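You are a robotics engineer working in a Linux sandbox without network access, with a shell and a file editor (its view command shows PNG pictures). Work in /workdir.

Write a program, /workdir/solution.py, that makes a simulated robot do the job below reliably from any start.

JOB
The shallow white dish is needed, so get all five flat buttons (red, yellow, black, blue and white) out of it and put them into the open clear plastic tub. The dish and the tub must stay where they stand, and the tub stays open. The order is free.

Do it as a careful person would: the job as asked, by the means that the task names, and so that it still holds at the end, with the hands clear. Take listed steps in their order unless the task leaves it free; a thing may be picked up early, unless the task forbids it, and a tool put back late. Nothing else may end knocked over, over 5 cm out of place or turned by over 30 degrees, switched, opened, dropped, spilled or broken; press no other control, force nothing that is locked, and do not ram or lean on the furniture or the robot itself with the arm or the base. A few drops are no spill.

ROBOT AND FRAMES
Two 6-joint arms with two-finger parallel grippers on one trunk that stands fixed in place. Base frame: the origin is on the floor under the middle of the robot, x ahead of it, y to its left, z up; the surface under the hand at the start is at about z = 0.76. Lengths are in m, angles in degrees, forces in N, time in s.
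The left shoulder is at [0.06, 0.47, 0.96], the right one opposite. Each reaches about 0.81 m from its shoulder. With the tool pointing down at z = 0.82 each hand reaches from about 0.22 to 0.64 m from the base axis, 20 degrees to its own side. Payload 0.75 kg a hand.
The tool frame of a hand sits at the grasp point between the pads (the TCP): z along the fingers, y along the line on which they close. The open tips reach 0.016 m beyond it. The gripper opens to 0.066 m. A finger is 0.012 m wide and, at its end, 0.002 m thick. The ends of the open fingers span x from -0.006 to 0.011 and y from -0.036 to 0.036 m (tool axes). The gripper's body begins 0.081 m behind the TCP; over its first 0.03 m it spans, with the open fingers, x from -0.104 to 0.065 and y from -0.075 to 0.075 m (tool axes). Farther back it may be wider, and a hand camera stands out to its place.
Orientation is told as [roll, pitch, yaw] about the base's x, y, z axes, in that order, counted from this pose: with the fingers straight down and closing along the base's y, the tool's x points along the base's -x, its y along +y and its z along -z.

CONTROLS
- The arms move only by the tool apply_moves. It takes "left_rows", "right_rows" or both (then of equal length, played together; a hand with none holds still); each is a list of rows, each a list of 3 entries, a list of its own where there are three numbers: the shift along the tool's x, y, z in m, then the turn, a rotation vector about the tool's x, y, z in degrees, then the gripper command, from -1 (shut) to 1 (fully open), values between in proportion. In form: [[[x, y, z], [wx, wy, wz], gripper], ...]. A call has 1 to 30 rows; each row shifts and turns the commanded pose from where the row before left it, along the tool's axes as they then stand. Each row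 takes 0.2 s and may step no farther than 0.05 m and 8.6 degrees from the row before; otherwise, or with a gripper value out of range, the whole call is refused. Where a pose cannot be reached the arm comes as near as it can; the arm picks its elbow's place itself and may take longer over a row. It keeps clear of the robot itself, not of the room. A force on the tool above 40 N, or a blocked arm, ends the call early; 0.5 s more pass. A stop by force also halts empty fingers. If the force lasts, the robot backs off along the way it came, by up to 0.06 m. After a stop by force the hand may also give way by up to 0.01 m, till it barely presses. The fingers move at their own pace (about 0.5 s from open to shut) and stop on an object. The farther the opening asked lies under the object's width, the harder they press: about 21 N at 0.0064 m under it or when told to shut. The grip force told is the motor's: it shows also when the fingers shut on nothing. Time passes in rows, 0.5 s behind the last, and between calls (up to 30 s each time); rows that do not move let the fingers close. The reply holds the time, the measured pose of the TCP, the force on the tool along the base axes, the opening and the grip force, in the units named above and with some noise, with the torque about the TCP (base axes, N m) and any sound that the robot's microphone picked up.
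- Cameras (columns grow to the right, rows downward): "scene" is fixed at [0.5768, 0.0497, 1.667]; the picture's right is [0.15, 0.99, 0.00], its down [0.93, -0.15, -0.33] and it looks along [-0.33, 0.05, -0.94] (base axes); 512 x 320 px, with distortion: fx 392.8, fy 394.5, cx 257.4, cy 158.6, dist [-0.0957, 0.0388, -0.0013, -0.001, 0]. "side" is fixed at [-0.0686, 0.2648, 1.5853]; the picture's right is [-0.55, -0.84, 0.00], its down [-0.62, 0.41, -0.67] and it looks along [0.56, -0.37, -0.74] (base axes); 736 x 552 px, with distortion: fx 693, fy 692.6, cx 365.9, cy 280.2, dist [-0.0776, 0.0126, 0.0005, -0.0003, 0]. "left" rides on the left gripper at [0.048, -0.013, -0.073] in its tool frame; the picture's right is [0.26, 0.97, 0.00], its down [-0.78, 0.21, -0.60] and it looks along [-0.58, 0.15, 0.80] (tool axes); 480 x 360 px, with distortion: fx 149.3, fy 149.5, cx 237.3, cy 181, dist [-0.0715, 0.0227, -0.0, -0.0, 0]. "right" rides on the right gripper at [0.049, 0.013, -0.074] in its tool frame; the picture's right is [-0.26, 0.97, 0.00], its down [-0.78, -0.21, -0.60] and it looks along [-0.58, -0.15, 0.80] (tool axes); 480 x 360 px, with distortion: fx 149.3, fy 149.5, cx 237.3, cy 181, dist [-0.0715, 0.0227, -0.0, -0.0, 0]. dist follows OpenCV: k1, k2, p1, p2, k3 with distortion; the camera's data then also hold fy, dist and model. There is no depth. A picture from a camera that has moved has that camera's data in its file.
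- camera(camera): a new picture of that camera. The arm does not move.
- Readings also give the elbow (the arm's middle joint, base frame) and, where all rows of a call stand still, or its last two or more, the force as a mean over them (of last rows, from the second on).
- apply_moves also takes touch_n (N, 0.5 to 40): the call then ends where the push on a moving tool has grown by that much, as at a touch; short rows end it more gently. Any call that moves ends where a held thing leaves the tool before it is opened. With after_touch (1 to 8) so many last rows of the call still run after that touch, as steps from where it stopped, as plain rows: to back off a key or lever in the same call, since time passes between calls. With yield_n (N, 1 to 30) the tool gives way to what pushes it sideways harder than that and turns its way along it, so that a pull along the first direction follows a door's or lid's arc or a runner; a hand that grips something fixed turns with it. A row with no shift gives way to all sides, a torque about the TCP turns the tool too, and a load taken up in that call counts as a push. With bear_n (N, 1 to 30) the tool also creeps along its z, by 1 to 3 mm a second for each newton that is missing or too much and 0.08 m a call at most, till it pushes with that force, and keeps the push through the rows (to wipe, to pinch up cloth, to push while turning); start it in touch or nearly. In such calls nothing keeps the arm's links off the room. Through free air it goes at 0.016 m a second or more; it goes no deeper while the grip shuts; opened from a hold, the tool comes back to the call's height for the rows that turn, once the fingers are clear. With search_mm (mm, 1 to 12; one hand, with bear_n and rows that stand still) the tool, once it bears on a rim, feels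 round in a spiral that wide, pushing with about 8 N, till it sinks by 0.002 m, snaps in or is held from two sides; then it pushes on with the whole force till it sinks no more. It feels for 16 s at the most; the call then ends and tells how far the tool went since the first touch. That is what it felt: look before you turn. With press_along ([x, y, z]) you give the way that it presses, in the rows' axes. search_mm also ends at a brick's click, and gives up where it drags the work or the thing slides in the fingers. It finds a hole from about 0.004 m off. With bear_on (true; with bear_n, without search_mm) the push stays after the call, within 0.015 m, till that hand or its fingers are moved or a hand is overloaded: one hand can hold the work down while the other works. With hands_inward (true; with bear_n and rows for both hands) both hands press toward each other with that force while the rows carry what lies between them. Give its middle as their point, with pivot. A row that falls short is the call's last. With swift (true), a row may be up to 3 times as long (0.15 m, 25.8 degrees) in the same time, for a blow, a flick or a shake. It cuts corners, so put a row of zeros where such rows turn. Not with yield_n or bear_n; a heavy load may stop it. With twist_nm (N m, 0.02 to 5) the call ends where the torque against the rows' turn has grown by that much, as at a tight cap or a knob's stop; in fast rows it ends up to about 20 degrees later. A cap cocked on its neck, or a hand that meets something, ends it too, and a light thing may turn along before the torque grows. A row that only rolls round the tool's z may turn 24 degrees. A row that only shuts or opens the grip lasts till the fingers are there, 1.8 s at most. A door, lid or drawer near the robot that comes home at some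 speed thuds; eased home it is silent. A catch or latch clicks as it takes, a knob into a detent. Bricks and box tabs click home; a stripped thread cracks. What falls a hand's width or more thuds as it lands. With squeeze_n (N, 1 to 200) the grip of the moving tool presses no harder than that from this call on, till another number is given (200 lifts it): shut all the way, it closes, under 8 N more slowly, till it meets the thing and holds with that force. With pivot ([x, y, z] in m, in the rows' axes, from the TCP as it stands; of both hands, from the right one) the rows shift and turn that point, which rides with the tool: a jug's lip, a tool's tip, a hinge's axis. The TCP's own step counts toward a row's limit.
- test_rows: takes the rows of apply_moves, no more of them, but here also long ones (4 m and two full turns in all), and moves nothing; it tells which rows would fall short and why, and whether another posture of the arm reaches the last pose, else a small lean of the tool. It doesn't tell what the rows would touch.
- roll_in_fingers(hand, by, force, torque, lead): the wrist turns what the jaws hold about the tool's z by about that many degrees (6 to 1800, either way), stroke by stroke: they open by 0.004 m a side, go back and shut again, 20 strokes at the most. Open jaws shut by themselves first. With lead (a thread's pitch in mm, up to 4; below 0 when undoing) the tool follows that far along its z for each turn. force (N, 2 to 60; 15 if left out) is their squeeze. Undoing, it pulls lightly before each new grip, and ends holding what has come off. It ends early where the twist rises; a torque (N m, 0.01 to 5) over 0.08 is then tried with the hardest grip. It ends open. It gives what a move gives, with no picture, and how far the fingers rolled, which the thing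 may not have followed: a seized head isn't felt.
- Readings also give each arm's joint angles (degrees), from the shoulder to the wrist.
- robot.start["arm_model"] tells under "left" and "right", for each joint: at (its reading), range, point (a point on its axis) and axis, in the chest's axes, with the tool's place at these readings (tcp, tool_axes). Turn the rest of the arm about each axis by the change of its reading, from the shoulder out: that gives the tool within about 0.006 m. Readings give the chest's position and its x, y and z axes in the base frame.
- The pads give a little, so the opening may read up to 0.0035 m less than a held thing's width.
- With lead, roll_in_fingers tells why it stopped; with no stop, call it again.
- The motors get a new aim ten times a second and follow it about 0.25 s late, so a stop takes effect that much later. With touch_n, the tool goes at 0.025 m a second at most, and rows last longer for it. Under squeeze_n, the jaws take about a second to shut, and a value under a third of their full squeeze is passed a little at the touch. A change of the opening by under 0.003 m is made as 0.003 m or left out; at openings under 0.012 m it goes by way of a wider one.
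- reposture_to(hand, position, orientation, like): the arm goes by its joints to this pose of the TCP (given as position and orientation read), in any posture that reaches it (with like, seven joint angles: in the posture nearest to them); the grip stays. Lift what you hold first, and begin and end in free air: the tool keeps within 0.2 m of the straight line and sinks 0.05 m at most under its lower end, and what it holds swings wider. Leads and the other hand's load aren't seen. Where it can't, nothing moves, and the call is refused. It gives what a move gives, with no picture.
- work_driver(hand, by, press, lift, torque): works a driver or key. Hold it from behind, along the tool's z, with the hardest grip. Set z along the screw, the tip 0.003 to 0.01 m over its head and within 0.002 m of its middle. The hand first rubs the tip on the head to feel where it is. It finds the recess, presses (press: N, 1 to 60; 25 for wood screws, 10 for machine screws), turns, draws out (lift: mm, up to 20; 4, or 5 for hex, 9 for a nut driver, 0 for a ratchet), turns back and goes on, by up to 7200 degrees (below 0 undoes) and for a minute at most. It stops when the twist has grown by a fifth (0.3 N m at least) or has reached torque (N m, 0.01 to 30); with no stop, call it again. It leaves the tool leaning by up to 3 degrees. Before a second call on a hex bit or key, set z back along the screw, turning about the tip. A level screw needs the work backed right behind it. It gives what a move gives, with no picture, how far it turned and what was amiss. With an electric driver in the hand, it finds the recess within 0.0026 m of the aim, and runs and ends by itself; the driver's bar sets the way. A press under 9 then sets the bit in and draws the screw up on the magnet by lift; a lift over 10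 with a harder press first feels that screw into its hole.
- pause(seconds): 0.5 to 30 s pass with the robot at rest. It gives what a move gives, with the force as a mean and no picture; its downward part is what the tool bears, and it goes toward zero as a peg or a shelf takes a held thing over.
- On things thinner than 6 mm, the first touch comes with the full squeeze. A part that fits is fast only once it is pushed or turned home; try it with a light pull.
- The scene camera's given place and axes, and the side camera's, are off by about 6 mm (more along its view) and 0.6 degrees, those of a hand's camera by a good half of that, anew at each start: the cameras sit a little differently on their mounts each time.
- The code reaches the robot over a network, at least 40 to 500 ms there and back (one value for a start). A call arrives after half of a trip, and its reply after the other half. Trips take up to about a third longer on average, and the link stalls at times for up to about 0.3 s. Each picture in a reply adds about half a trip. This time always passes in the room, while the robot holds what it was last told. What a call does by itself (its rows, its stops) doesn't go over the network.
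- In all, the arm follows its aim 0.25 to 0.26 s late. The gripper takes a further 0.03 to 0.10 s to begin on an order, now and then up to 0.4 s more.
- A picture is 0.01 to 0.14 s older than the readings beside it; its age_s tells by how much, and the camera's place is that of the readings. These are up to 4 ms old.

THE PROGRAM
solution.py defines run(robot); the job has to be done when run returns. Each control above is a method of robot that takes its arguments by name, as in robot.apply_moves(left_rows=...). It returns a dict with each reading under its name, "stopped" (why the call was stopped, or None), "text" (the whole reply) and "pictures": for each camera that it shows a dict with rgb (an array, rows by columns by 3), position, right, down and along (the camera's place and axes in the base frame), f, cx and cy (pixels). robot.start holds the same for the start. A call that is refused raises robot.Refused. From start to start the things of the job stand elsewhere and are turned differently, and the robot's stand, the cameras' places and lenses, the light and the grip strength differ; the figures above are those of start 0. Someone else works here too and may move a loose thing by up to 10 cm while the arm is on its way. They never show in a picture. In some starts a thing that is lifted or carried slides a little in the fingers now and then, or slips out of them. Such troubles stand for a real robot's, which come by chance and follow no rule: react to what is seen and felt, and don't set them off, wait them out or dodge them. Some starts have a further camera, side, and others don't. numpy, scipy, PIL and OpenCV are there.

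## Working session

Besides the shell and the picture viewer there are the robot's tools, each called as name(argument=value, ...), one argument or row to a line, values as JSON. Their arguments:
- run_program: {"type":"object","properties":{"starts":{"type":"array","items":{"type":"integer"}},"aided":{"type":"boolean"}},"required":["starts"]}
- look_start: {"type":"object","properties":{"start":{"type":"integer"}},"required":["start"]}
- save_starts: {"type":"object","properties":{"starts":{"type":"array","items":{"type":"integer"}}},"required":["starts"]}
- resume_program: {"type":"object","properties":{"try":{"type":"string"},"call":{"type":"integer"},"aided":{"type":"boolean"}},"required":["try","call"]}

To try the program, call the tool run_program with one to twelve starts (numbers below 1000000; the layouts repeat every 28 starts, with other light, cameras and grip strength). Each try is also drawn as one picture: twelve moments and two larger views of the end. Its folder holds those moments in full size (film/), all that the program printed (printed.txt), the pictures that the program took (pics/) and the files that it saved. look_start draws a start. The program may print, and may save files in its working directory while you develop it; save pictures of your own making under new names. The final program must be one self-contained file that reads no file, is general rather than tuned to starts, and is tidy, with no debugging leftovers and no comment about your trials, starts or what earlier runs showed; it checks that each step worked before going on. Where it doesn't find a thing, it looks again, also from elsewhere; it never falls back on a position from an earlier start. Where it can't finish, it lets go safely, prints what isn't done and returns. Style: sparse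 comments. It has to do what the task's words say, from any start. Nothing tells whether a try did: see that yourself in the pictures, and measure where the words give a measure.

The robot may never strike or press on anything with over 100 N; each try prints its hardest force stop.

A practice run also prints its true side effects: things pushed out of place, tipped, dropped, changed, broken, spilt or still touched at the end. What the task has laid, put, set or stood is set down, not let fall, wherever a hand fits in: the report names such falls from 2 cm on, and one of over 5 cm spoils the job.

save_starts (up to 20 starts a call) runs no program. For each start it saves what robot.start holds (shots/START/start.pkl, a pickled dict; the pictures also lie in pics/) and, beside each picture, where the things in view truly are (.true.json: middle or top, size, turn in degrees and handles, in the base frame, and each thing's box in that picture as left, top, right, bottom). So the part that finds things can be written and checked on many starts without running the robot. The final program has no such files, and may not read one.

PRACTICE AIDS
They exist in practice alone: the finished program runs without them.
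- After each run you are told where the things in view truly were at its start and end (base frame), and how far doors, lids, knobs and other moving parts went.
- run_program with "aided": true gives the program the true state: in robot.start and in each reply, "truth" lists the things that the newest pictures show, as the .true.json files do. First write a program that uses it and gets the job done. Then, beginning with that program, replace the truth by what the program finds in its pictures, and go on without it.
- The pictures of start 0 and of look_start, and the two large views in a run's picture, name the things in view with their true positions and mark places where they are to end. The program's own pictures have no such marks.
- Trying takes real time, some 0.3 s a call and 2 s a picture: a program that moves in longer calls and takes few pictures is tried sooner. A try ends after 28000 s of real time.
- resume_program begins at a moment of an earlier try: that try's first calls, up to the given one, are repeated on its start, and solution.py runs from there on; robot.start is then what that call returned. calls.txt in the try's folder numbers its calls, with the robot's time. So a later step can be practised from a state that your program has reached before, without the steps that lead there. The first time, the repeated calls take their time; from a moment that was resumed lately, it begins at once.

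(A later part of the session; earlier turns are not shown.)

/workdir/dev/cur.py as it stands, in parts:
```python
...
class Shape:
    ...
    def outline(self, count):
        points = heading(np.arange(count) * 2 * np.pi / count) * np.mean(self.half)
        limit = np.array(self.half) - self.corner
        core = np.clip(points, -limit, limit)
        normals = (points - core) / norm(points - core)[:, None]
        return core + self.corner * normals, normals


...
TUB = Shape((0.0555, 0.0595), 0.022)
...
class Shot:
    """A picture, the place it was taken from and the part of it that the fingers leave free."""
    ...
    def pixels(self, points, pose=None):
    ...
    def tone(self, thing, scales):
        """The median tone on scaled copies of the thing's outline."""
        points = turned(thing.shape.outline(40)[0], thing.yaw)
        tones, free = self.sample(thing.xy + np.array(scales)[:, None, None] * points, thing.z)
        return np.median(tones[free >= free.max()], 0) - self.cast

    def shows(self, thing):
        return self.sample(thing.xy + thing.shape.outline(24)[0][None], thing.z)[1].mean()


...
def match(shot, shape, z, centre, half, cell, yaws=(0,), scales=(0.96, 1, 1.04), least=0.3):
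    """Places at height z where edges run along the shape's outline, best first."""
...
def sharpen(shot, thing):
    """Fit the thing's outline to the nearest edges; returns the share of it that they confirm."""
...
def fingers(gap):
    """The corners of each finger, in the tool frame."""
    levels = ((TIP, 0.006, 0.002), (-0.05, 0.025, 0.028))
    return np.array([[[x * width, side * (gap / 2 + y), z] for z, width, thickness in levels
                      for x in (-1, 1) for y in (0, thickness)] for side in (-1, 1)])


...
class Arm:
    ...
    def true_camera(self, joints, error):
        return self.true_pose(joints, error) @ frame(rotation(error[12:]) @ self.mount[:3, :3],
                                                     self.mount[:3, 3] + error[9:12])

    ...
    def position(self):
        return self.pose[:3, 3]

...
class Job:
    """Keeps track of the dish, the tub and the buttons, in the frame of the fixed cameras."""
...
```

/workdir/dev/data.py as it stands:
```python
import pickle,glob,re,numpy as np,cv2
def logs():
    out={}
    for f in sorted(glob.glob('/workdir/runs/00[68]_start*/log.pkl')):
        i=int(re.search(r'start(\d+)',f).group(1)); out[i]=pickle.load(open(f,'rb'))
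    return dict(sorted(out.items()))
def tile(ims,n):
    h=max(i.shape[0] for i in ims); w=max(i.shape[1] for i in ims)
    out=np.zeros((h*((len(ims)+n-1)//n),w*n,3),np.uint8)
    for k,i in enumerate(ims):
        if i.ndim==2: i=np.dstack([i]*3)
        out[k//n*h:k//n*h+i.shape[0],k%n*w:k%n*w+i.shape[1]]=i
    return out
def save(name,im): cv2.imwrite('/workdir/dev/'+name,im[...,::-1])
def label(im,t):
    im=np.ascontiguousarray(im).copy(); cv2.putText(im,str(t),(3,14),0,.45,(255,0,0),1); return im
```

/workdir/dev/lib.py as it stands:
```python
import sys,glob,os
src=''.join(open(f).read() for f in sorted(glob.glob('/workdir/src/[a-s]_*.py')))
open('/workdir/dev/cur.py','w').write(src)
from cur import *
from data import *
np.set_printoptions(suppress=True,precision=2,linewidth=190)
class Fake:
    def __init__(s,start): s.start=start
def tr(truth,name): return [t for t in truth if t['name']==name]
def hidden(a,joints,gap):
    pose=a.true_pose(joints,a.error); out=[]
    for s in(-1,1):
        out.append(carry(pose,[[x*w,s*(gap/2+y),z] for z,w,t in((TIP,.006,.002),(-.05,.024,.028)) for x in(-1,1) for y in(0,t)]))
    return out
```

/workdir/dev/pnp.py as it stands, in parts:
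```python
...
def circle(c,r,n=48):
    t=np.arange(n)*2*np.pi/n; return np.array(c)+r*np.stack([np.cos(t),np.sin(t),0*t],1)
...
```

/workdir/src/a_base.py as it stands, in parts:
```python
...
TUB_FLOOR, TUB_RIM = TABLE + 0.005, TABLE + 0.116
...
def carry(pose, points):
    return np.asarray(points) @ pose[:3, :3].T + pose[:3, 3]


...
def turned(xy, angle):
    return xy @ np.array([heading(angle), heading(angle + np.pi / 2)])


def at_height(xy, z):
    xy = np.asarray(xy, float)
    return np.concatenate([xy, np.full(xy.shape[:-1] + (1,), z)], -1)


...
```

run_program(
  starts=[0,9,12,45,11,21,20,4,5,10,14,27],
  aided=true,
)

```text
start 0: the program ran to its end; ended at 226 s after 136 calls; force stops 0; side effects: none; picture: runs/013_start0/film.png
truly, at the start (base frame, m): button middle [0.43, 0.127, 0.766], turned -90.0 degrees; plastic tub middle [0.383, -0.044, 0.818], turned 152.0 degrees; button middle [0.408, 0.143, 0.766], turned -90.0 degrees; button middle [0.452, 0.143, 0.766], turned -90.0 degrees; button middle [0.416, 0.169, 0.766], turned -90.0 degrees; button middle [0.444, 0.169, 0.766], turned -90.0 degrees; button dish middle [0.43, 0.15, 0.772], turned -90.0 degrees; sewing thread middle [0.585, -0.168, 0.76]
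truly, at the end (base frame, m): button middle [0.367, -0.014, 0.768], turned -20.0 degrees; plastic tub middle [0.383, -0.044, 0.818], turned 152.0 degrees; button middle [0.389, -0.054, 0.766], turned 175.0 degrees; button middle [0.39, -0.048, 0.773], turned 55.0 degrees; button middle [0.37, -0.035, 0.766], turned -156.0 degrees; button middle [0.389, -0.047, 0.769], turned 146.0 degrees; button dish middle [0.44, 0.138, 0.772], turned -88.0 degrees; wrist strap middle [0.576, -0.33, 0.762]; power bank middle [0.661, -0.415, 0.772], turned -101.0 degrees
All buttons are in the tub.

start 9: the program ran to its end; ended at 870 s after 502 calls; force stops 0; side effects: none; picture: runs/013_start9/film.png
truly, at the start (base frame, m): button middle [0.43, 0.027, 0.766], turned -90.0 degrees; plastic tub middle [0.442, -0.102, 0.818], turned -52.0 degrees; button middle [0.408, 0.043, 0.766], turned -90.0 degrees; button middle [0.452, 0.043, 0.766], turned -90.0 degrees; button middle [0.416, 0.069, 0.766], turned -90.0 degrees; button middle [0.444, 0.069, 0.766], turned -90.0 degrees; button dish middle [0.43, 0.05, 0.772], turned -90.0 degrees
truly, at the end (base frame, m): button middle [0.454, -0.089, 0.769], turned 92.0 degrees; plastic tub middle [0.442, -0.103, 0.818], turned -52.0 degrees; button middle [0.339, -0.182, 0.762], turned 107.0 degrees; button middle [0.457, -0.088, 0.773], turned -162.0 degrees; button middle [0.457, -0.089, 0.766], turned 136.0 degrees; button middle [0.453, 0.062, 0.766], turned -91.0 degrees; wrist strap middle [0.576, -0.43, 0.762]; sewing thread middle [0.585, -0.268, 0.76]; charging cable plug middle [0.625, -0.448, 0.763], turned -54.0 degrees
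Not done: no red, white button confirmed in the tub.

start 12: the program ran to its end; ended at 1392 s after 700 calls; force stops 0; side effects: none; picture: runs/013_start12/film.png
truly, at the start (base frame, m): button middle [0.38, 0.077, 0.766], turned -90.0 degrees; plastic tub middle [0.325, -0.09, 0.818], turned 141.0 degrees; button middle [0.358, 0.093, 0.766], turned -90.0 degrees; button middle [0.402, 0.093, 0.766], turned -90.0 degrees; button middle [0.366, 0.119, 0.766], turned -90.0 degrees; button middle [0.394, 0.119, 0.766], turned -90.0 degrees; button dish middle [0.38, 0.1, 0.772], turned -90.0 degrees; sewing thread middle [0.535, -0.218, 0.76]
truly, at the end (base frame, m): button middle [0.327, -0.099, 0.769], turned -40.0 degrees; plastic tub middle [0.33, -0.098, 0.818], turned 141.0 degrees; button middle [0.329, -0.092, 0.766], turned 118.0 degrees; button middle [0.397, 0.08, 0.766], turned -13.0 degrees; button middle [0.334, -0.099, 0.773], turned -44.0 degrees; button middle [0.314, -0.067, 0.766], turned -2.0 degrees; wrist strap middle [0.526, -0.38, 0.762]; charging cable plug middle [0.575, -0.398, 0.763], turned -54.0 degrees; button dish middle [0.402, 0.111, 0.772], turned -115.0 degrees; sewing thread middle [0.535, -0.218, 0.76]; power bank middle [0.611, -0.465, 0.772], turned -101.0 degrees
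Not done: no black button confirmed in the tub.

start 45: the program ran to its end; ended at 343 s after 190 calls; force stops 0; side effects: none; picture: runs/013_start45/film.png
truly, at the start (base frame, m): button middle [0.43, 0.127, 0.766], turned -90.0 degrees; plastic tub middle [0.399, -0.139, 0.818], turned 64.0 degrees; button middle [0.408, 0.143, 0.766], turned -90.0 degrees; button middle [0.452, 0.143, 0.766], turned -90.0 degrees; button middle [0.416, 0.169, 0.766], turned -90.0 degrees; button middle [0.444, 0.169, 0.766], turned -90.0 degrees; button dish middle [0.43, 0.15, 0.772], turned -90.0 degrees; threaded needle middle [0.541, -0.003, 0.76], turned -9.0 degrees; sewing thread middle [0.585, -0.168, 0.76]
truly, at the end (base frame, m): button middle [0.43, 0.126, 0.766], turned -90.0 degrees; plastic tub middle [0.398, -0.14, 0.818], turned 64.0 degrees; button middle [0.301, 0.018, 0.762], turned -178.0 degrees; button middle [0.452, 0.142, 0.766], turned -90.0 degrees; button middle [0.412, -0.144, 0.766], turned 140.0 degrees; button middle [0.444, 0.168, 0.766], turned -90.0 degrees; button dish middle [0.43, 0.149, 0.772], turned -90.0 degrees; wrist strap middle [0.576, -0.33, 0.762]; charging cable plug middle [0.625, -0.348, 0.763], turned -54.0 degrees; power bank middle [0.661, -0.415, 0.772], turned -101.0 degrees
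Not done: no red, yellow, black, white button confirmed in the tub.

start 11: the program ran to its end; ended at 231 s after 137 calls; force stops 0; side effects: none; picture: runs/013_start11/film.png
truly, at the start (base frame, m): button middle [0.38, 0.077, 0.766], turned -90.0 degrees; plastic tub middle [0.397, -0.061, 0.818], turned -178.0 degrees; button middle [0.358, 0.093, 0.766], turned -90.0 degrees; button middle [0.402, 0.093, 0.766], turned -90.0 degrees; button middle [0.366, 0.119, 0.766], turned -90.0 degrees; button middle [0.394, 0.119, 0.766], turned -90.0 degrees; button dish middle [0.38, 0.1, 0.772], turned -90.0 degrees; sewing thread middle [0.535, -0.218, 0.76]; pair of shorts middle [0.617, 0.004, 0.766], its own corners [[0.539, 0.137, 0.761], [0.525, 0.141, 0.761], [0.555, -0.221, 0.762], [0.505, -0.098, 0.762]], 56% lying open
truly, at the end (base frame, m): button middle [0.391, -0.074, 0.773], turned 21.0 degrees; plastic tub middle [0.397, -0.061, 0.818], turned -178.0 degrees; button middle [0.383, -0.054, 0.766], turned -39.0 degrees; button middle [0.424, -0.081, 0.766], turned 133.0 degrees; button middle [0.396, -0.076, 0.769], turned 171.0 degrees; button middle [0.392, -0.076, 0.766], turned 130.0 degrees; wrist strap middle [0.526, -0.38, 0.762]; charging cable plug middle [0.575, -0.398, 0.763], turned -54.0 degrees; sewing thread middle [0.535, -0.218, 0.76]; button dish middle [0.391, 0.103, 0.772], turned -86.0 degrees; power bank middle [0.611, -0.465, 0.772], turned -101.0 degrees
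All buttons are in the tub.

start 21: the program ran to its end; ended at 591 s after 339 calls; force stops 0; side effects: none; picture: runs/013_start21/film.png
truly, at the start (base frame, m): button middle [0.43, 0.027, 0.766], turned -90.0 degrees; plastic tub middle [0.364, -0.105, 0.818], turned 152.0 degrees; button middle [0.408, 0.043, 0.766], turned -90.0 degrees; button middle [0.452, 0.043, 0.766], turned -90.0 degrees; button middle [0.416, 0.069, 0.766], turned -90.0 degrees; button middle [0.444, 0.069, 0.766], turned -90.0 degrees; button dish middle [0.43, 0.05, 0.772], turned -90.0 degrees
truly, at the end (base frame, m): button middle [0.348, -0.079, 0.766], turned 156.0 degrees; plastic tub middle [0.364, -0.105, 0.818], turned 152.0 degrees; button middle [0.372, -0.092, 0.769], turned -120.0 degrees; button middle [0.376, -0.098, 0.773], turned -125.0 degrees; button middle [0.372, -0.093, 0.766], turned -73.0 degrees; button middle [0.362, -0.117, 0.766], turned 166.0 degrees; wrist strap middle [0.576, -0.43, 0.762]; sewing thread middle [0.585, -0.268, 0.76]; charging cable plug middle [0.625, -0.448, 0.763], turned -54.0 degrees
All buttons are in the tub.

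start 20: the program ran to its end; ended at 291 s after 151 calls; force stops 0; side effects: none; picture: runs/013_start20/film.png
truly, at the start (base frame, m): button middle [0.43, 0.077, 0.766], turned -90.0 degrees; plastic tub middle [0.378, -0.061, 0.818], turned 165.0 degrees; button middle [0.408, 0.093, 0.766], turned -90.0 degrees; button middle [0.452, 0.093, 0.766], turned -90.0 degrees; button middle [0.416, 0.119, 0.766], turned -90.0 degrees; button middle [0.444, 0.119, 0.766], turned -90.0 degrees; button dish middle [0.43, 0.1, 0.772], turned -90.0 degrees; sewing thread middle [0.585, -0.218, 0.76]
truly, at the end (base frame, m): button middle [0.376, -0.061, 0.773], turned 120.0 degrees; plastic tub middle [0.378, -0.061, 0.818], turned 165.0 degrees; button middle [0.378, -0.043, 0.768], turned 100.0 degrees; button middle [0.373, -0.068, 0.769], turned 74.0 degrees; button middle [0.376, -0.06, 0.766], turned 40.0 degrees; button middle [0.385, -0.09, 0.766], turned 177.0 degrees; wrist strap middle [0.576, -0.38, 0.762]; button dish middle [0.432, 0.098, 0.772], turned -92.0 degrees; charging cable plug middle [0.625, -0.398, 0.763], turned -54.0 degrees; sewing thread middle [0.585, -0.218, 0.76]; power bank middle [0.661, -0.465, 0.772], turned -101.0 degrees
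All buttons are in the tub.

start 4: the program ran to its end; ended at 220 s after 143 calls; force stops 0; side effects: none; picture: runs/013_start4/film.png
truly, at the start (base frame, m): button middle [0.43, 0.127, 0.766], turned -90.0 degrees; plastic tub middle [0.406, -0.053, 0.818], turned 52.0 degrees; button middle [0.408, 0.143, 0.766], turned -90.0 degrees; button middle [0.452, 0.143, 0.766], turned -90.0 degrees; button middle [0.416, 0.169, 0.766], turned -90.0 degrees; button middle [0.444, 0.169, 0.766], turned -90.0 degrees; button dish middle [0.43, 0.15, 0.772], turned -90.0 degrees; sewing thread middle [0.585, -0.168, 0.76]
truly, at the end (base frame, m): button middle [0.397, -0.033, 0.766], turned -151.0 degrees; plastic tub middle [0.406, -0.053, 0.818], turned 52.0 degrees; button middle [0.426, -0.057, 0.769], turned -29.0 degrees; button middle [0.418, -0.05, 0.773], turned -9.0 degrees; button middle [0.421, -0.055, 0.766], turned -76.0 degrees; button middle [0.423, -0.053, 0.777], turned 81.0 degrees; button dish middle [0.431, 0.145, 0.772], turned -88.0 degrees; wrist strap middle [0.576, -0.33, 0.762]; charging cable plug middle [0.625, -0.348, 0.763], turned -54.0 degrees; power bank middle [0.661, -0.415, 0.772], turned -101.0 degrees
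All buttons are in the tub.

start 5: the program ran to its end; ended at 488 s after 306 calls; force stops 0; side effects: none; picture: runs/013_start5/film.png
truly, at the start (base frame, m): button middle [0.38, -0.023, 0.766], turned -90.0 degrees; plastic tub middle [0.355, -0.17, 0.818], turned 117.0 degrees; button middle [0.358, -0.007, 0.766], turned -90.0 degrees; button middle [0.402, -0.007, 0.766], turned -90.0 degrees; button middle [0.366, 0.019, 0.766], turned -90.0 degrees; button middle [0.394, 0.019, 0.766], turned -90.0 degrees; button dish middle [0.38, 0.0, 0.772], turned -90.0 degrees; threaded needle middle [0.49, -0.153, 0.76], turned -9.0 degrees; sewing thread middle [0.535, -0.318, 0.76]; pair of shorts middle [0.617, -0.096, 0.766], its own corners [[0.539, 0.037, 0.761], [0.525, 0.041, 0.761], [0.555, -0.321, 0.762], [0.505, -0.198, 0.762]], 56% lying open
truly, at the end (base frame, m): button middle [0.38, -0.024, 0.766], turned -90.0 degrees; plastic tub middle [0.355, -0.17, 0.818], turned 117.0 degrees; button middle [0.254, -0.008, 0.762], turned -118.0 degrees; button middle [0.402, -0.008, 0.766], turned -90.0 degrees; button middle [0.37, -0.161, 0.769], turned -114.0 degrees; button middle [0.368, -0.164, 0.766], turned -160.0 degrees; wrist strap middle [0.526, -0.48, 0.762]; sewing thread middle [0.535, -0.318, 0.76]; charging cable plug middle [0.575, -0.498, 0.763], turned -54.0 degrees; threaded needle middle [0.49, -0.153, 0.76], turned -9.0 degrees; power bank middle [0.611, -0.565, 0.772], turned -101.0 degrees; handwritten list middle [0.644, 0.427, 0.76], its own corners [[0.517, 0.441, 0.76], [0.588, 0.312, 0.76], [0.772, 0.412, 0.76], [0.701, 0.542, 0.76]], 100% lying open
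Not done: no red, yellow, black button confirmed in the tub.

start 10: the program ran to its end; ended at 478 s after 340 calls; force stops 0; side effects: none; picture: runs/013_start10/film.png
truly, at the start (base frame, m): button middle [0.43, 0.027, 0.766], turned -90.0 degrees; plastic tub middle [0.412, -0.158, 0.818], turned -175.0 degrees; button middle [0.408, 0.043, 0.766], turned -90.0 degrees; button middle [0.452, 0.043, 0.766], turned -90.0 degrees; button middle [0.416, 0.069, 0.766], turned -90.0 degrees; button middle [0.444, 0.069, 0.766], turned -90.0 degrees; button dish middle [0.43, 0.05, 0.772], turned -90.0 degrees; threaded needle middle [0.541, -0.103, 0.76], turned -9.0 degrees
truly, at the end (base frame, m): button middle [0.408, -0.142, 0.777], turned -35.0 degrees; plastic tub middle [0.412, -0.158, 0.818], turned -175.0 degrees; button middle [0.409, -0.139, 0.766], turned -84.0 degrees; button middle [0.41, -0.141, 0.78], turned -108.0 degrees; button middle [0.411, -0.14, 0.769], turned -115.0 degrees; button middle [0.411, -0.14, 0.773], turned -56.0 degrees; wrist strap middle [0.576, -0.43, 0.762]; sewing thread middle [0.585, -0.268, 0.76]; charging cable plug middle [0.625, -0.448, 0.763], turned -54.0 degrees
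All buttons are in the tub.

start 14: the program ran to its end; ended at 406 s after 220 calls; force stops 0; side effects: none; picture: runs/013_start14/film.png
truly, at the start (base frame, m): button middle [0.43, 0.127, 0.766], turned -90.0 degrees; plastic tub middle [0.416, -0.081, 0.818], turned 164.0 degrees; button middle [0.408, 0.143, 0.766], turned -90.0 degrees; button middle [0.452, 0.143, 0.766], turned -90.0 degrees; button middle [0.416, 0.169, 0.766], turned -90.0 degrees; button middle [0.444, 0.169, 0.766], turned -90.0 degrees; button dish middle [0.43, 0.15, 0.772], turned -90.0 degrees; sewing thread middle [0.585, -0.168, 0.76]
truly, at the end (base frame, m): button middle [0.423, -0.022, 0.777], turned -16.0 degrees; plastic tub middle [0.418, -0.02, 0.818], turned 163.0 degrees; button middle [0.42, -0.036, 0.766], turned -94.0 degrees; button middle [0.425, -0.025, 0.773], turned 68.0 degrees; button middle [0.423, -0.013, 0.766], turned -104.0 degrees; button middle [0.422, -0.024, 0.769], turned 169.0 degrees; button dish middle [0.434, 0.149, 0.772], turned -91.0 degrees; wrist strap middle [0.576, -0.33, 0.762]; charging cable plug middle [0.625, -0.348, 0.763], turned -54.0 degrees; power bank middle [0.661, -0.415, 0.772], turned -101.0 degrees
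All buttons are in the tub.

start 27: the program ran to its end; ended at 495 s after 339 calls; force stops 0; side effects: none; picture: runs/013_start27/film.png
truly, at the start (base frame, m): button middle [0.43, 0.027, 0.766], turned -90.0 degrees; plastic tub middle [0.453, -0.173, 0.818], turned 12.0 degrees; button middle [0.408, 0.043, 0.766], turned -90.0 degrees; button middle [0.452, 0.043, 0.766], turned -90.0 degrees; button middle [0.416, 0.069, 0.766], turned -90.0 degrees; button middle [0.444, 0.069, 0.766], turned -90.0 degrees; button dish middle [0.43, 0.05, 0.772], turned -90.0 degrees
truly, at the end (base frame, m): plastic tub middle [0.453, -0.173, 0.818], turned 12.0 degrees; button middle [0.448, -0.158, 0.777], turned -76.0 degrees; button middle [0.456, -0.153, 0.78], turned 0.0 degrees; wrist strap middle [0.576, -0.43, 0.762]; sewing thread middle [0.585, -0.268, 0.76]; charging cable plug middle [0.625, -0.448, 0.763], turned -54.0 degrees
All buttons are in the tub.
```

```bash
cd /workdir; for s in 45 5; do echo "#### $s"; grep '====' runs/013_start$s/log.txt | sed -e 's/np.float64//; s/==== //; s/ tub \[.*done/ done/' | cut -c1-130 | head -42; done
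```

```text
#### 45
[0 c0] TRUE plastic tub [399.0, -139.0, 818.0] 64.0 0
[0 c0] TRUE button dish [430.0, 150.0, 772.0] -90.0 0
[5 c4] search lying [('yellow', [428.9, 132.7]), ('blue', [414.3, 174.5]), ('black', [450.0, 148.4]), ('red', [406.1, 148.1])] don
[28 c14] calibrate left ('blue', (0.0)) -> True done [] lying ['black', 'blue', 'red', 'white', 'yellow'] holds False
[52 c30] touch_down True lean 0 gap 28 at [0.2, 0.6, -1.6] F [-6.2, 4.6, -3.1]
[56 c32] pick left ('blue',) -> True done [] lying ['black', 'red', 'white', 'yellow'] holds True
[72 c43] touch_down True lean 0 gap 20 at [2.2, 4.2, -0.1] F [1.9, -3.5, -3.3]
[76 c46] set_down left (array([0.298, 0.016]),) -> None done [] lying ['black', 'blue', 'red', 'white', 'yellow'] holds False
[106 c60] calibrate right ('blue', (0.0)) -> True done [] lying ['black', 'blue', 'red', 'white', 'yellow'] holds False
[129 c75] touch_down True lean 0 gap 36 at [0.7, -0.3, 1.6] F [-0.8, -2.3, -0.9]
[132 c77] pick right ('blue',) -> True done [] lying ['black', 'red', 'white', 'yellow'] holds True
[145 c83] deliver right () -> None done ['blue'] lying ['black', 'red', 'white', 'yellow'] holds False
[171 c98] touch_down True lean 0 gap 30 at [-1.0, 1.5, -0.2] F [-6.4, 5.5, -2.8]
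[174 c100] pick left ('red',) -> True done ['blue'] lying ['black', 'white', 'yellow'] holds True
[192 c111] touch_down True lean 0 gap 20 at [1.1, 1.5, -0.1] F [-2.8, 4.4, -2.4]
[195 c114] set_down left (array([0.298, 0.018]),) -> None done ['blue'] lying ['black', 'red', 'white', 'yellow'] holds False
[223 c130] touch_down True lean 0 gap 36 at [-1.0, -0.2, 0.7] F [-6.8, -14.6, -1.6]
[226 c132] pick right ('red',) -> True done ['blue'] lying ['black', 'white', 'yellow'] holds True
[231 c134] deliver right () -> None done ['blue'] lying ['black', 'white', 'yellow'] holds True
[240 c138] deliver right () -> None done ['blue'] lying ['black', 'white', 'yellow'] holds True
[248 c142] deliver right () -> None done ['blue'] lying ['black', 'white', 'yellow'] holds True
[256 c146] deliver right () -> None done ['blue'] lying ['black', 'white', 'yellow'] holds True
[265 c150] deliver right () -> None done ['blue'] lying ['black', 'white', 'yellow'] holds True
[273 c154] deliver right () -> None done ['blue'] lying ['black', 'white', 'yellow'] holds True
[282 c158] deliver right () -> None done ['blue'] lying ['black', 'white', 'yellow'] holds True
[290 c162] deliver right () -> None done ['blue'] lying ['black', 'white', 'yellow'] holds True
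[298 c166] deliver right () -> None done ['blue'] lying ['black', 'white', 'yellow'] holds True
[307 c170] deliver right () -> None done ['blue'] lying ['black', 'white', 'yellow'] holds True
[315 c174] deliver right () -> None done ['blue'] lying ['black', 'white', 'yellow'] holds True
[335 c186] touch_down True lean 0 gap 20 at [0.8, 3.3, -0.2] F [1.6, 1.9, -1.8]
[338 c189] set_down right (array([0.30018442, 0.01688587]),) -> None done ['blue'] lying ['black', 'red', 'white', 'yellow'] holds
#### 5
[0 c0] TRUE plastic tub [355.0, -170.0, 818.0] 117.0 0
[0 c0] TRUE button dish [380.0, 0.0, 772.0] -90.0 0
[5 c4] search lying [('yellow', [384.7, -18.4]), ('blue', [368.5, 23.2]), ('red', [360.8, -2.9]), ('black', [405.0, -2.8])] done [
[27 c14] calibrate right ('blue', (0.0)) -> True done [] lying ['black', 'blue', 'red', 'white', 'yellow'] holds False
[47 c28] touch_down True lean 0 gap 28 at [-0.9, 0.8, 4.8] F [-11.1, -17.6, -1.8]
[50 c30] pick right ('blue',) -> False done [] lying ['black', 'blue', 'red', 'white', 'yellow'] holds False
[74 c43] touch_down True lean 0 gap 28 at [0.2, 0.6, 3.6] F [-2.7, -3.0, -2.8]
[76 c45] pick right ('red',) -> False done [] lying ['black', 'blue', 'red', 'white', 'yellow'] holds False
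[105 c62] touch_down True lean 0 gap 28 at [0.6, 1.2, 4.5] F [-13.3, -17.2, -0.8]
[108 c64] pick right ('black',) -> False done [] lying ['black', 'blue', 'red', 'white', 'yellow'] holds False
[133 c76] calibrate left ('white', (0.0)) -> True done [] lying ['black', 'blue', 'red', 'white', 'yellow'] holds False
[158 c95] touch_down True lean 0 gap 28 at [0.4, -0.4, -1.8] F [-0.2, 1.7, -3.1]
[161 c97] pick left ('white',) -> True done [] lying ['black', 'blue', 'red', 'yellow'] holds True
[176 c108] touch_down True lean 0 gap 20 at [0.7, 0.1, 0.2] F [-3.3, 7.8, -1.0]
[179 c111] set_down left (array([0.254, 0.   ]),) -> None done [] lying ['black', 'blue', 'red', 'white', 'yellow'] holds False
[208 c130] touch_down True lean 0 gap 36 at [2.1, 0.6, -0.5] F [1.7, 3.5, -1.4]
[211 c132] pick right ('white',) -> True done [] lying ['black', 'blue', 'red', 'yellow'] holds True
[223 c138] deliver right () -> None done ['white'] lying ['black', 'blue', 'red', 'yellow'] holds False
[250 c156] touch_down True lean 5 gap 30 at [-0.2, -1.2, -0.2] F [-0.9, 3.2, -2.9]
[253 c158] pick left ('blue',) -> True done ['white'] lying ['black', 'red', 'yellow'] holds True
[266 c169] touch_down True lean 0 gap 20 at [0.6, -0.7, -0.3] F [4.4, -8.6, -1.4]
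[269 c172] set_down left (array([0.256, 0.   ]),) -> None done ['white'] lying ['black', 'blue', 'red', 'yellow'] holds False
[298 c190] touch_down True lean 0 gap 36 at [2.3, 0.4, 0.4] F [-5.2, -11.2, -2.8]
[301 c192] pick right ('blue',) -> True done ['white'] lying ['black', 'red', 'yellow'] holds True
[313 c198] deliver right () -> None done ['blue', 'white'] lying ['black', 'red', 'yellow'] holds False
[336 c213] touch_down True lean 0 gap 27 at [-1.8, 1.1, -0.2] F [-0.3, 2.3, -2.3]
[339 c215] pick left ('red',) -> True done ['blue', 'white'] lying ['black', 'yellow'] holds True
[353 c225] touch_down True lean 0 gap 20 at [-0.2, -0.4, 0.7] F [-2.2, 5.3, -0.4]
[356 c228] set_down left (array([0.254, 0.   ]),) -> None done ['blue', 'white'] lying ['black', 'red', 'yellow'] holds False
[384 c246] touch_down True lean 0 gap 36 at [1.3, 1.0, -0.3] F [-3.8, -11.8, -0.8]
[387 c248] pick right ('red',) -> True done ['blue', 'white'] lying ['black', 'yellow'] holds True
[391 c250] deliver right () -> None done ['blue', 'white'] lying ['black', 'yellow'] holds True
[399 c254] deliver right () -> None done ['blue', 'white'] lying ['black', 'yellow'] holds True
[406 c258] deliver right () -> None done ['blue', 'white'] lying ['black', 'yellow'] holds True
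[413 c262] deliver right () -> None done ['blue', 'white'] lying ['black', 'yellow'] holds True
[421 c266] deliver right () -> None done ['blue', 'white'] lying ['black', 'yellow'] holds True
[428 c270] deliver right () -> None done ['blue', 'white'] lying ['black', 'yellow'] holds True
[435 c274] deliver right () -> None done ['blue', 'white'] lying ['black', 'yellow'] holds True
[443 c278] deliver right () -> None done ['blue', 'white'] lying ['black', 'yellow'] holds True
[450 c282] deliver right () -> None done ['blue', 'white'] lying ['black', 'yellow'] holds True
[457 c286] deliver right () -> None done ['blue', 'white'] lying ['black', 'yellow'] holds True
[464 c290] deliver right () -> None done ['blue', 'white'] lying ['black', 'yellow'] holds True
```

```bash
cd /workdir; for s in 0 9 12 45 11 21 20 4 5 10 14 27; do echo -n "$s: "; grep 'touch_down' runs/013_start$s/log.txt | sed -E 's/.*==== (.).* lean ([0-9]+) gap ([0-9]+) at \[(.*), (.*), (.*)\] F.*/\1\2:\6/' | head -40 | tr '\n' ' '; echo; done
```

```text
0: T0:5.8 T0:0.7 T0:0.7 T5:0.1 T0:0.1 
9: T0:3.2 T0:0.7 T0:-0.2 T5:1.6 T15:-2.5 T0:-0.7 T0:-0.2 T15:0.4 T0:1.4 T10:-1.7 T0:-0.8 T0:-0.2 T0:-0.4 T0:-0.5 T0:-0.5 T0:0.0 T0:0.1 T0:-0.4 T0:1.3 T0:1.1 T0:-0.2 
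12: T0:-1.2 F15:22.4 T0:2.7 T0:-0.2 T0:0.2 T20:1.4 T0:-0.4 T0:-0.7 T5:-0.4 T0:-0.4 T25:6.5 F25:11.6 T0:1.9 T0:-0.3 T20:6.5 T20:6.9 T20:5.4 F20:10.5 
45: T0:-1.6 T0:-0.1 T0:1.6 T0:-0.2 T0:-0.1 T0:0.7 T0:-0.2 
11: T5:-2.3 T5:0.3 T0:-0.3 T10:-0.5 T20:0.9 
21: T0:3.7 T0:0.7 T5:2.6 T0:0.3 T0:0.5 T5:1.4 T0:0.1 T0:0.3 T0:0.2 T5:-0.3 T5:0.0 T0:0.4 T0:0.2 T0:0.2 T5:-0.3 
20: T0:0.5 T0:0.3 T0:0.0 T0:-0.1 T0:-0.1 
4: T0:2.6 T0:0.4 T0:0.2 T0:-0.1 T0:-0.2 
5: T0:4.8 T0:3.6 T0:4.5 T0:-1.8 T0:0.2 T0:-0.5 T5:-0.2 T0:-0.3 T0:0.4 T0:-0.2 T0:0.7 T0:-0.3 T0:-0.4 
10: T0:3.2 T0:1.8 T0:0.5 T5:-0.4 T0:0.7 T0:-0.5 T0:-0.2 T0:-0.1 T0:-0.1 T5:0.1 T0:2.3 T0:-0.2 F0:7.9 T5:2.7 T0:2.0 T0:-0.4 
14: T0:1.0 T5:2.1 T20:0.9 T0:-0.0 T0:1.1 T0:1.5 T5:-0.9 
27: T0:-2.4 T0:-0.4 T0:-0.6 T0:-0.2 T0:-0.3 T0:0.1 T0:-0.5 T0:-0.3 T0:-0.1 T5:0.2 T0:1.1 T0:1.0 T0:0.8 T0:-0.1 T0:-0.1 
```

```bash
cd /workdir; grep -n -A12 'c132\] pick' runs/013_start45/log.txt | cut -c1-190; echo; grep -B28 'c30\] pick' runs/013_start5/log.txt | cut -c1-200
```

```text
189:[226 c132] pick ==== right ('red',) -> True tub [397.5, -135.3] 0.66 0.982 done ['blue'] lying ['black', 'white', 'yellow'] holds True
190-[231 c133] move r to [411.9, -142.2, 927.0] yaw -26 lean 0 err [-0.8, -0.2, -1.6] rot [0.2, 0.4, 0.1] gap 20.3 F [16.6, 16.6, -0.2]  
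191-[231 c134] shot 25
192-[231 c134] deliver ==== right () -> None tub [397.5, -135.3] 0.66 0.982 done ['blue'] lying ['black', 'white', 'yellow'] holds True
193-[235 c135] move r to [280.0, -400.0, 1000.0] yaw 0 lean 0 err [-2.1, -0.1, -0.7] rot [0.7, 0.1, -0.0] gap 20.3 F [13.1, 4.9, 2.5]  
194-[235 c136] survey True dish [427.6, 155.0] tub [397.9, -134.7] 0.58 cpu 28 wall 459
195-[240 c137] move r to [412.3, -141.6, 927.0] yaw -26 lean 0 err [-0.9, -0.5, 0.1] rot [0.3, 0.4, -0.0] gap 20.3 F [-16.2, -14.6, -3.4]  
196-[240 c138] shot 26
197-[240 c138] deliver ==== right () -> None tub [397.9, -134.7] 0.58 0.982 done ['blue'] lying ['black', 'white', 'yellow'] holds True
198-[243 c139] move r to [280.0, -400.0, 1000.0] yaw 0 lean 0 err [-2.0, -0.2, -2.4] rot [0.8, -0.0, -0.3] gap 20.3 F [13.1, 5.4, 2.1]  
199-[243 c140] survey True dish [427.7, 155.0] tub [397.7, -135.0] 0.64 cpu 29 wall 479
200-[248 c141] move r to [412.1, -141.8, 927.0] yaw -25 lean 0 err [-2.0, -2.1, -0.4] rot [0.3, 0.4, -0.1] gap 20.3 F [-15.5, -14.9, -4.3]  
201-[248 c142] shot 27

[23 c12] look white[394.5, 20.5]0.68 yellow[383.1, -23.1]0.96 blue[367.8, 20.2]0.98 black[404.6, -6.1]0.98 red[360.3, -6.3]0.98
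[27 c13] move r to [280.0, -400.0, 1000.0] yaw 0 lean 0 err [0.5, -1.6, -2.0] rot [0.6, -0.2, 0.3] gap 31.0 F [13.1, 5.2, 2.5]  
[27 c14] survey True dish [382.0, 4.1] tub [357.2, -164.4] 0.76 cpu 5 wall 52
[27 c14] calibrate r n15 j [-0.0, -0.1, -0.1, 1.4, -0.6, -0.6] s [4.8, -8.7, 0.1, -2.4, 1.3, -0.2] [-0.1, -0.2, -0.0] rms 0.40
[27 c14] calibrate ==== right ('blue', np.float64(0.0)) -> True tub [357.2, -164.4] 0.76 0.998 done [] lying ['black', 'blue', 'red', 'white', 'yellow'] holds False
[32 c15] move r to [367.2, 23.4, 927.0] yaw 45 lean 5 err [1.1, -0.8, 2.9] rot [1.4, -1.0, -0.0] gap 27.9 F [-15.3, -28.0, -6.0]  
[32 c16] shot 4
[32 c16] calibrate r n20 j [0.0, 0.0, -0.1, 1.5, -0.7, -0.0] s [4.8, -9.6, -0.4, -2.5, 1.4, -0.7] [-0.1, -0.2, -0.0] rms 0.42
[32 c16] look white[395.0, 24.0]0.62 yellow[383.6, -18.4]0.95 blue[368.3, 23.7]0.97 red[360.4, -3.0]0.97 black[405.0, -2.7]0.99
[36 c17] move r to [367.7, 23.2, 825.5] yaw 45 lean 5 err [-0.8, 0.6, 0.9] rot [-0.1, -0.1, 0.1] gap 27.9 F [-4.6, -8.1, 4.1]  
[36 c18] shot 5
[36 c18] calibrate r n24 j [-0.0, 0.2, 0.0, 2.0, 0.5, -0.0] s [12.1, -4.6, -1.7, -3.5, 1.2, 0.4] [-0.2, -0.2, -0.0] rms 0.45
[36 c18] look white[394.5, 24.1]0.46 black[404.8, -2.8]0.93 yellow[382.3, -18.8]0.95 blue[368.5, 23.4]0.96 red[360.3, -2.8]0.97
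[38 c19] move r to [366.3, 21.3, 793.0] yaw 45 lean 0 err [1.8, 0.2, 2.8] rot [0.2, -0.1, 0.0] gap 27.9 F [-16.6, -26.1, 2.0]  
[38 c20] shot 6
[38 c20] calibrate r n27 j [-0.0, 0.2, 0.1, 2.1, 0.5, -0.2] s [12.7, -4.3, -1.9, -3.7, 1.3, 0.4] [-0.1, -0.2, -0.0] rms 0.44
[38 c20] look yellow[382.9, -19.0]0.93 blue[368.5, 23.1]0.94 red[360.5, -3.0]0.96
[40 c21] move r to [366.4, 21.0, 789.0] yaw 45 lean 0 err [1.0, 0.5, 1.2] rot [-0.0, -0.1, 0.1] gap 27.9 F [-6.9, -12.1, 3.1]  
[42 c22] move r to [366.4, 21.0, 789.0] yaw 45 lean 0 err [-0.6, -0.4, -2.6] rot [-0.1, -0.0, 0.1] gap 27.9 F [18.7, 29.1, -6.3]  
[43 c23] move r to [365.8, 20.5, 784.5] yaw 45 lean 0 err [-0.9, 1.2, 0.1] rot [0.1, -0.1, -0.0] gap 27.9 F [-7.7, -14.6, 2.4]  
[44 c24] play 1 z [364.5, 20.6, 783.1]
[44 c25] play 1 z [364.7, 20.5, 781.1]
[45 c26] play 1 z [364.8, 20.6, 781.0]
[46 c27] play 1 z [365.0, 20.9, 780.9]
[47 c28] play 1 z [365.5, 21.8, 784.8]
[47 c28] touch_down ==== True lean 0 gap 28 at [-0.9, 0.8, 4.8] F [-11.1, -17.6, -1.8]
[49 c29] grip r gap 0.0 at [366.8, 22.3, 784.9] 25.1 F [9.4, 13.5, -1.2] {} 
[50 c30] grip r gap 27.9 at [366.8, 22.3, 785.0] 0.1 F [-2.0, -3.6, -0.4] {} 
[50 c30] pick ==== right ('blue',) -> False tub [357.2, -164.4] 0.76 0.998 done [] lying ['black', 'blue', 'red', 'white', 'yellow'] holds False
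```

```bash
cd /workdir/dev; cat > t17.py <<'E'
from lib import *
import sys
def load(run,i):
    D=pickle.load(open(f'../runs/{run}_start{i}/shots.pkl','rb')); J=Job(Fake(D['start'])); A={a.name:a for a in J.arms}
    def get(k):
        s=D['shots'][k]; a=A[s['hand']]; a.joints,a.error,a.gap=s['joints'],s['error'],s['gap']
        return s,a,Shot(s['pic'],a.true_camera(a.joints,a.error),carry(a.pose,fingers(a.gap)))
    return D,J,get
def tubs(shot,centre):
    out=[]
    for tub in match(shot, TUB, TUB_RIM, centre, .12, 0.002, np.radians(np.arange(0, 180, 5)), (1,), 0.3)[:3]:
        m=tub.score; c=sharpen(shot,tub); sh=float(shot.shows(tub)); r,_,b=shot.tone(tub,(.5,.7,.85))
        out.append((tub,f"{np.round(tub.xy*1000)} m{m:.2f} c{c:.2f} sh{sh:.2f} ->{m*c/max(sh,.7):.2f} sc{tub.scale:.3f} b-r{b-r:.2f}"))
    return out
if __name__=='__main__':
    ims=[]
    for i,ks in((45,(25,26,15)),(5,None)):
        D,J,get=load('013',i)
        if ks is None: ks=[k for k,s in enumerate(D['shots']) if s['n'] in(250,254,194)]
        for k in ks:
            s,a,shot=get(k); T=tubs(shot,a.position[:2]); print(i,k,s['n'],[t[1] for t in T[:2]])
            im=s['pic']['rgb'].copy()
            if T:
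                t=T[0][0]
                for p in shot.pixels(at_height(t.xy+t.scale*turned(TUB.outline(40)[0],t.yaw),t.z)): cv2.circle(im,tuple(np.int32(p)),1,(0,255,0))
            ims.append(label(im,(i,k)))
    save('v.png',tile(ims,3))
E
python t17.py
```

```text
45 25 134 ['[ 398. -136.] m0.76 c0.78 sh0.75 ->0.79 sc0.995 b-r-0.02', '[505. -32.] m0.36 c0.46 sh0.50 ->0.24 sc1.018 b-r-0.81']
45 26 138 ['[ 398. -136.] m0.75 c0.78 sh0.75 ->0.78 sc0.993 b-r-0.01', '[506. -27.] m0.38 c0.47 sh0.54 ->0.26 sc1.017 b-r-0.84']
45 15 66 []
5 33 194 ['[ 361. -166.] m0.79 c0.72 sh0.79 ->0.71 sc0.990 b-r0.03', '[ 341. -238.] m0.32 c0.60 sh0.62 ->0.27 sc1.006 b-r-0.09']
5 42 250 ['[ 361. -166.] m0.79 c0.77 sh0.75 ->0.81 sc0.987 b-r-0.01', '[ 344. -256.] m0.33 c0.49 sh0.58 ->0.23 sc1.001 b-r-0.08']
5 43 254 ['[ 361. -166.] m0.77 c0.75 sh0.71 ->0.82 sc0.989 b-r-0.01', '[ 340. -254.] m0.30 c0.53 sh0.58 ->0.23 sc0.998 b-r-0.10']
```

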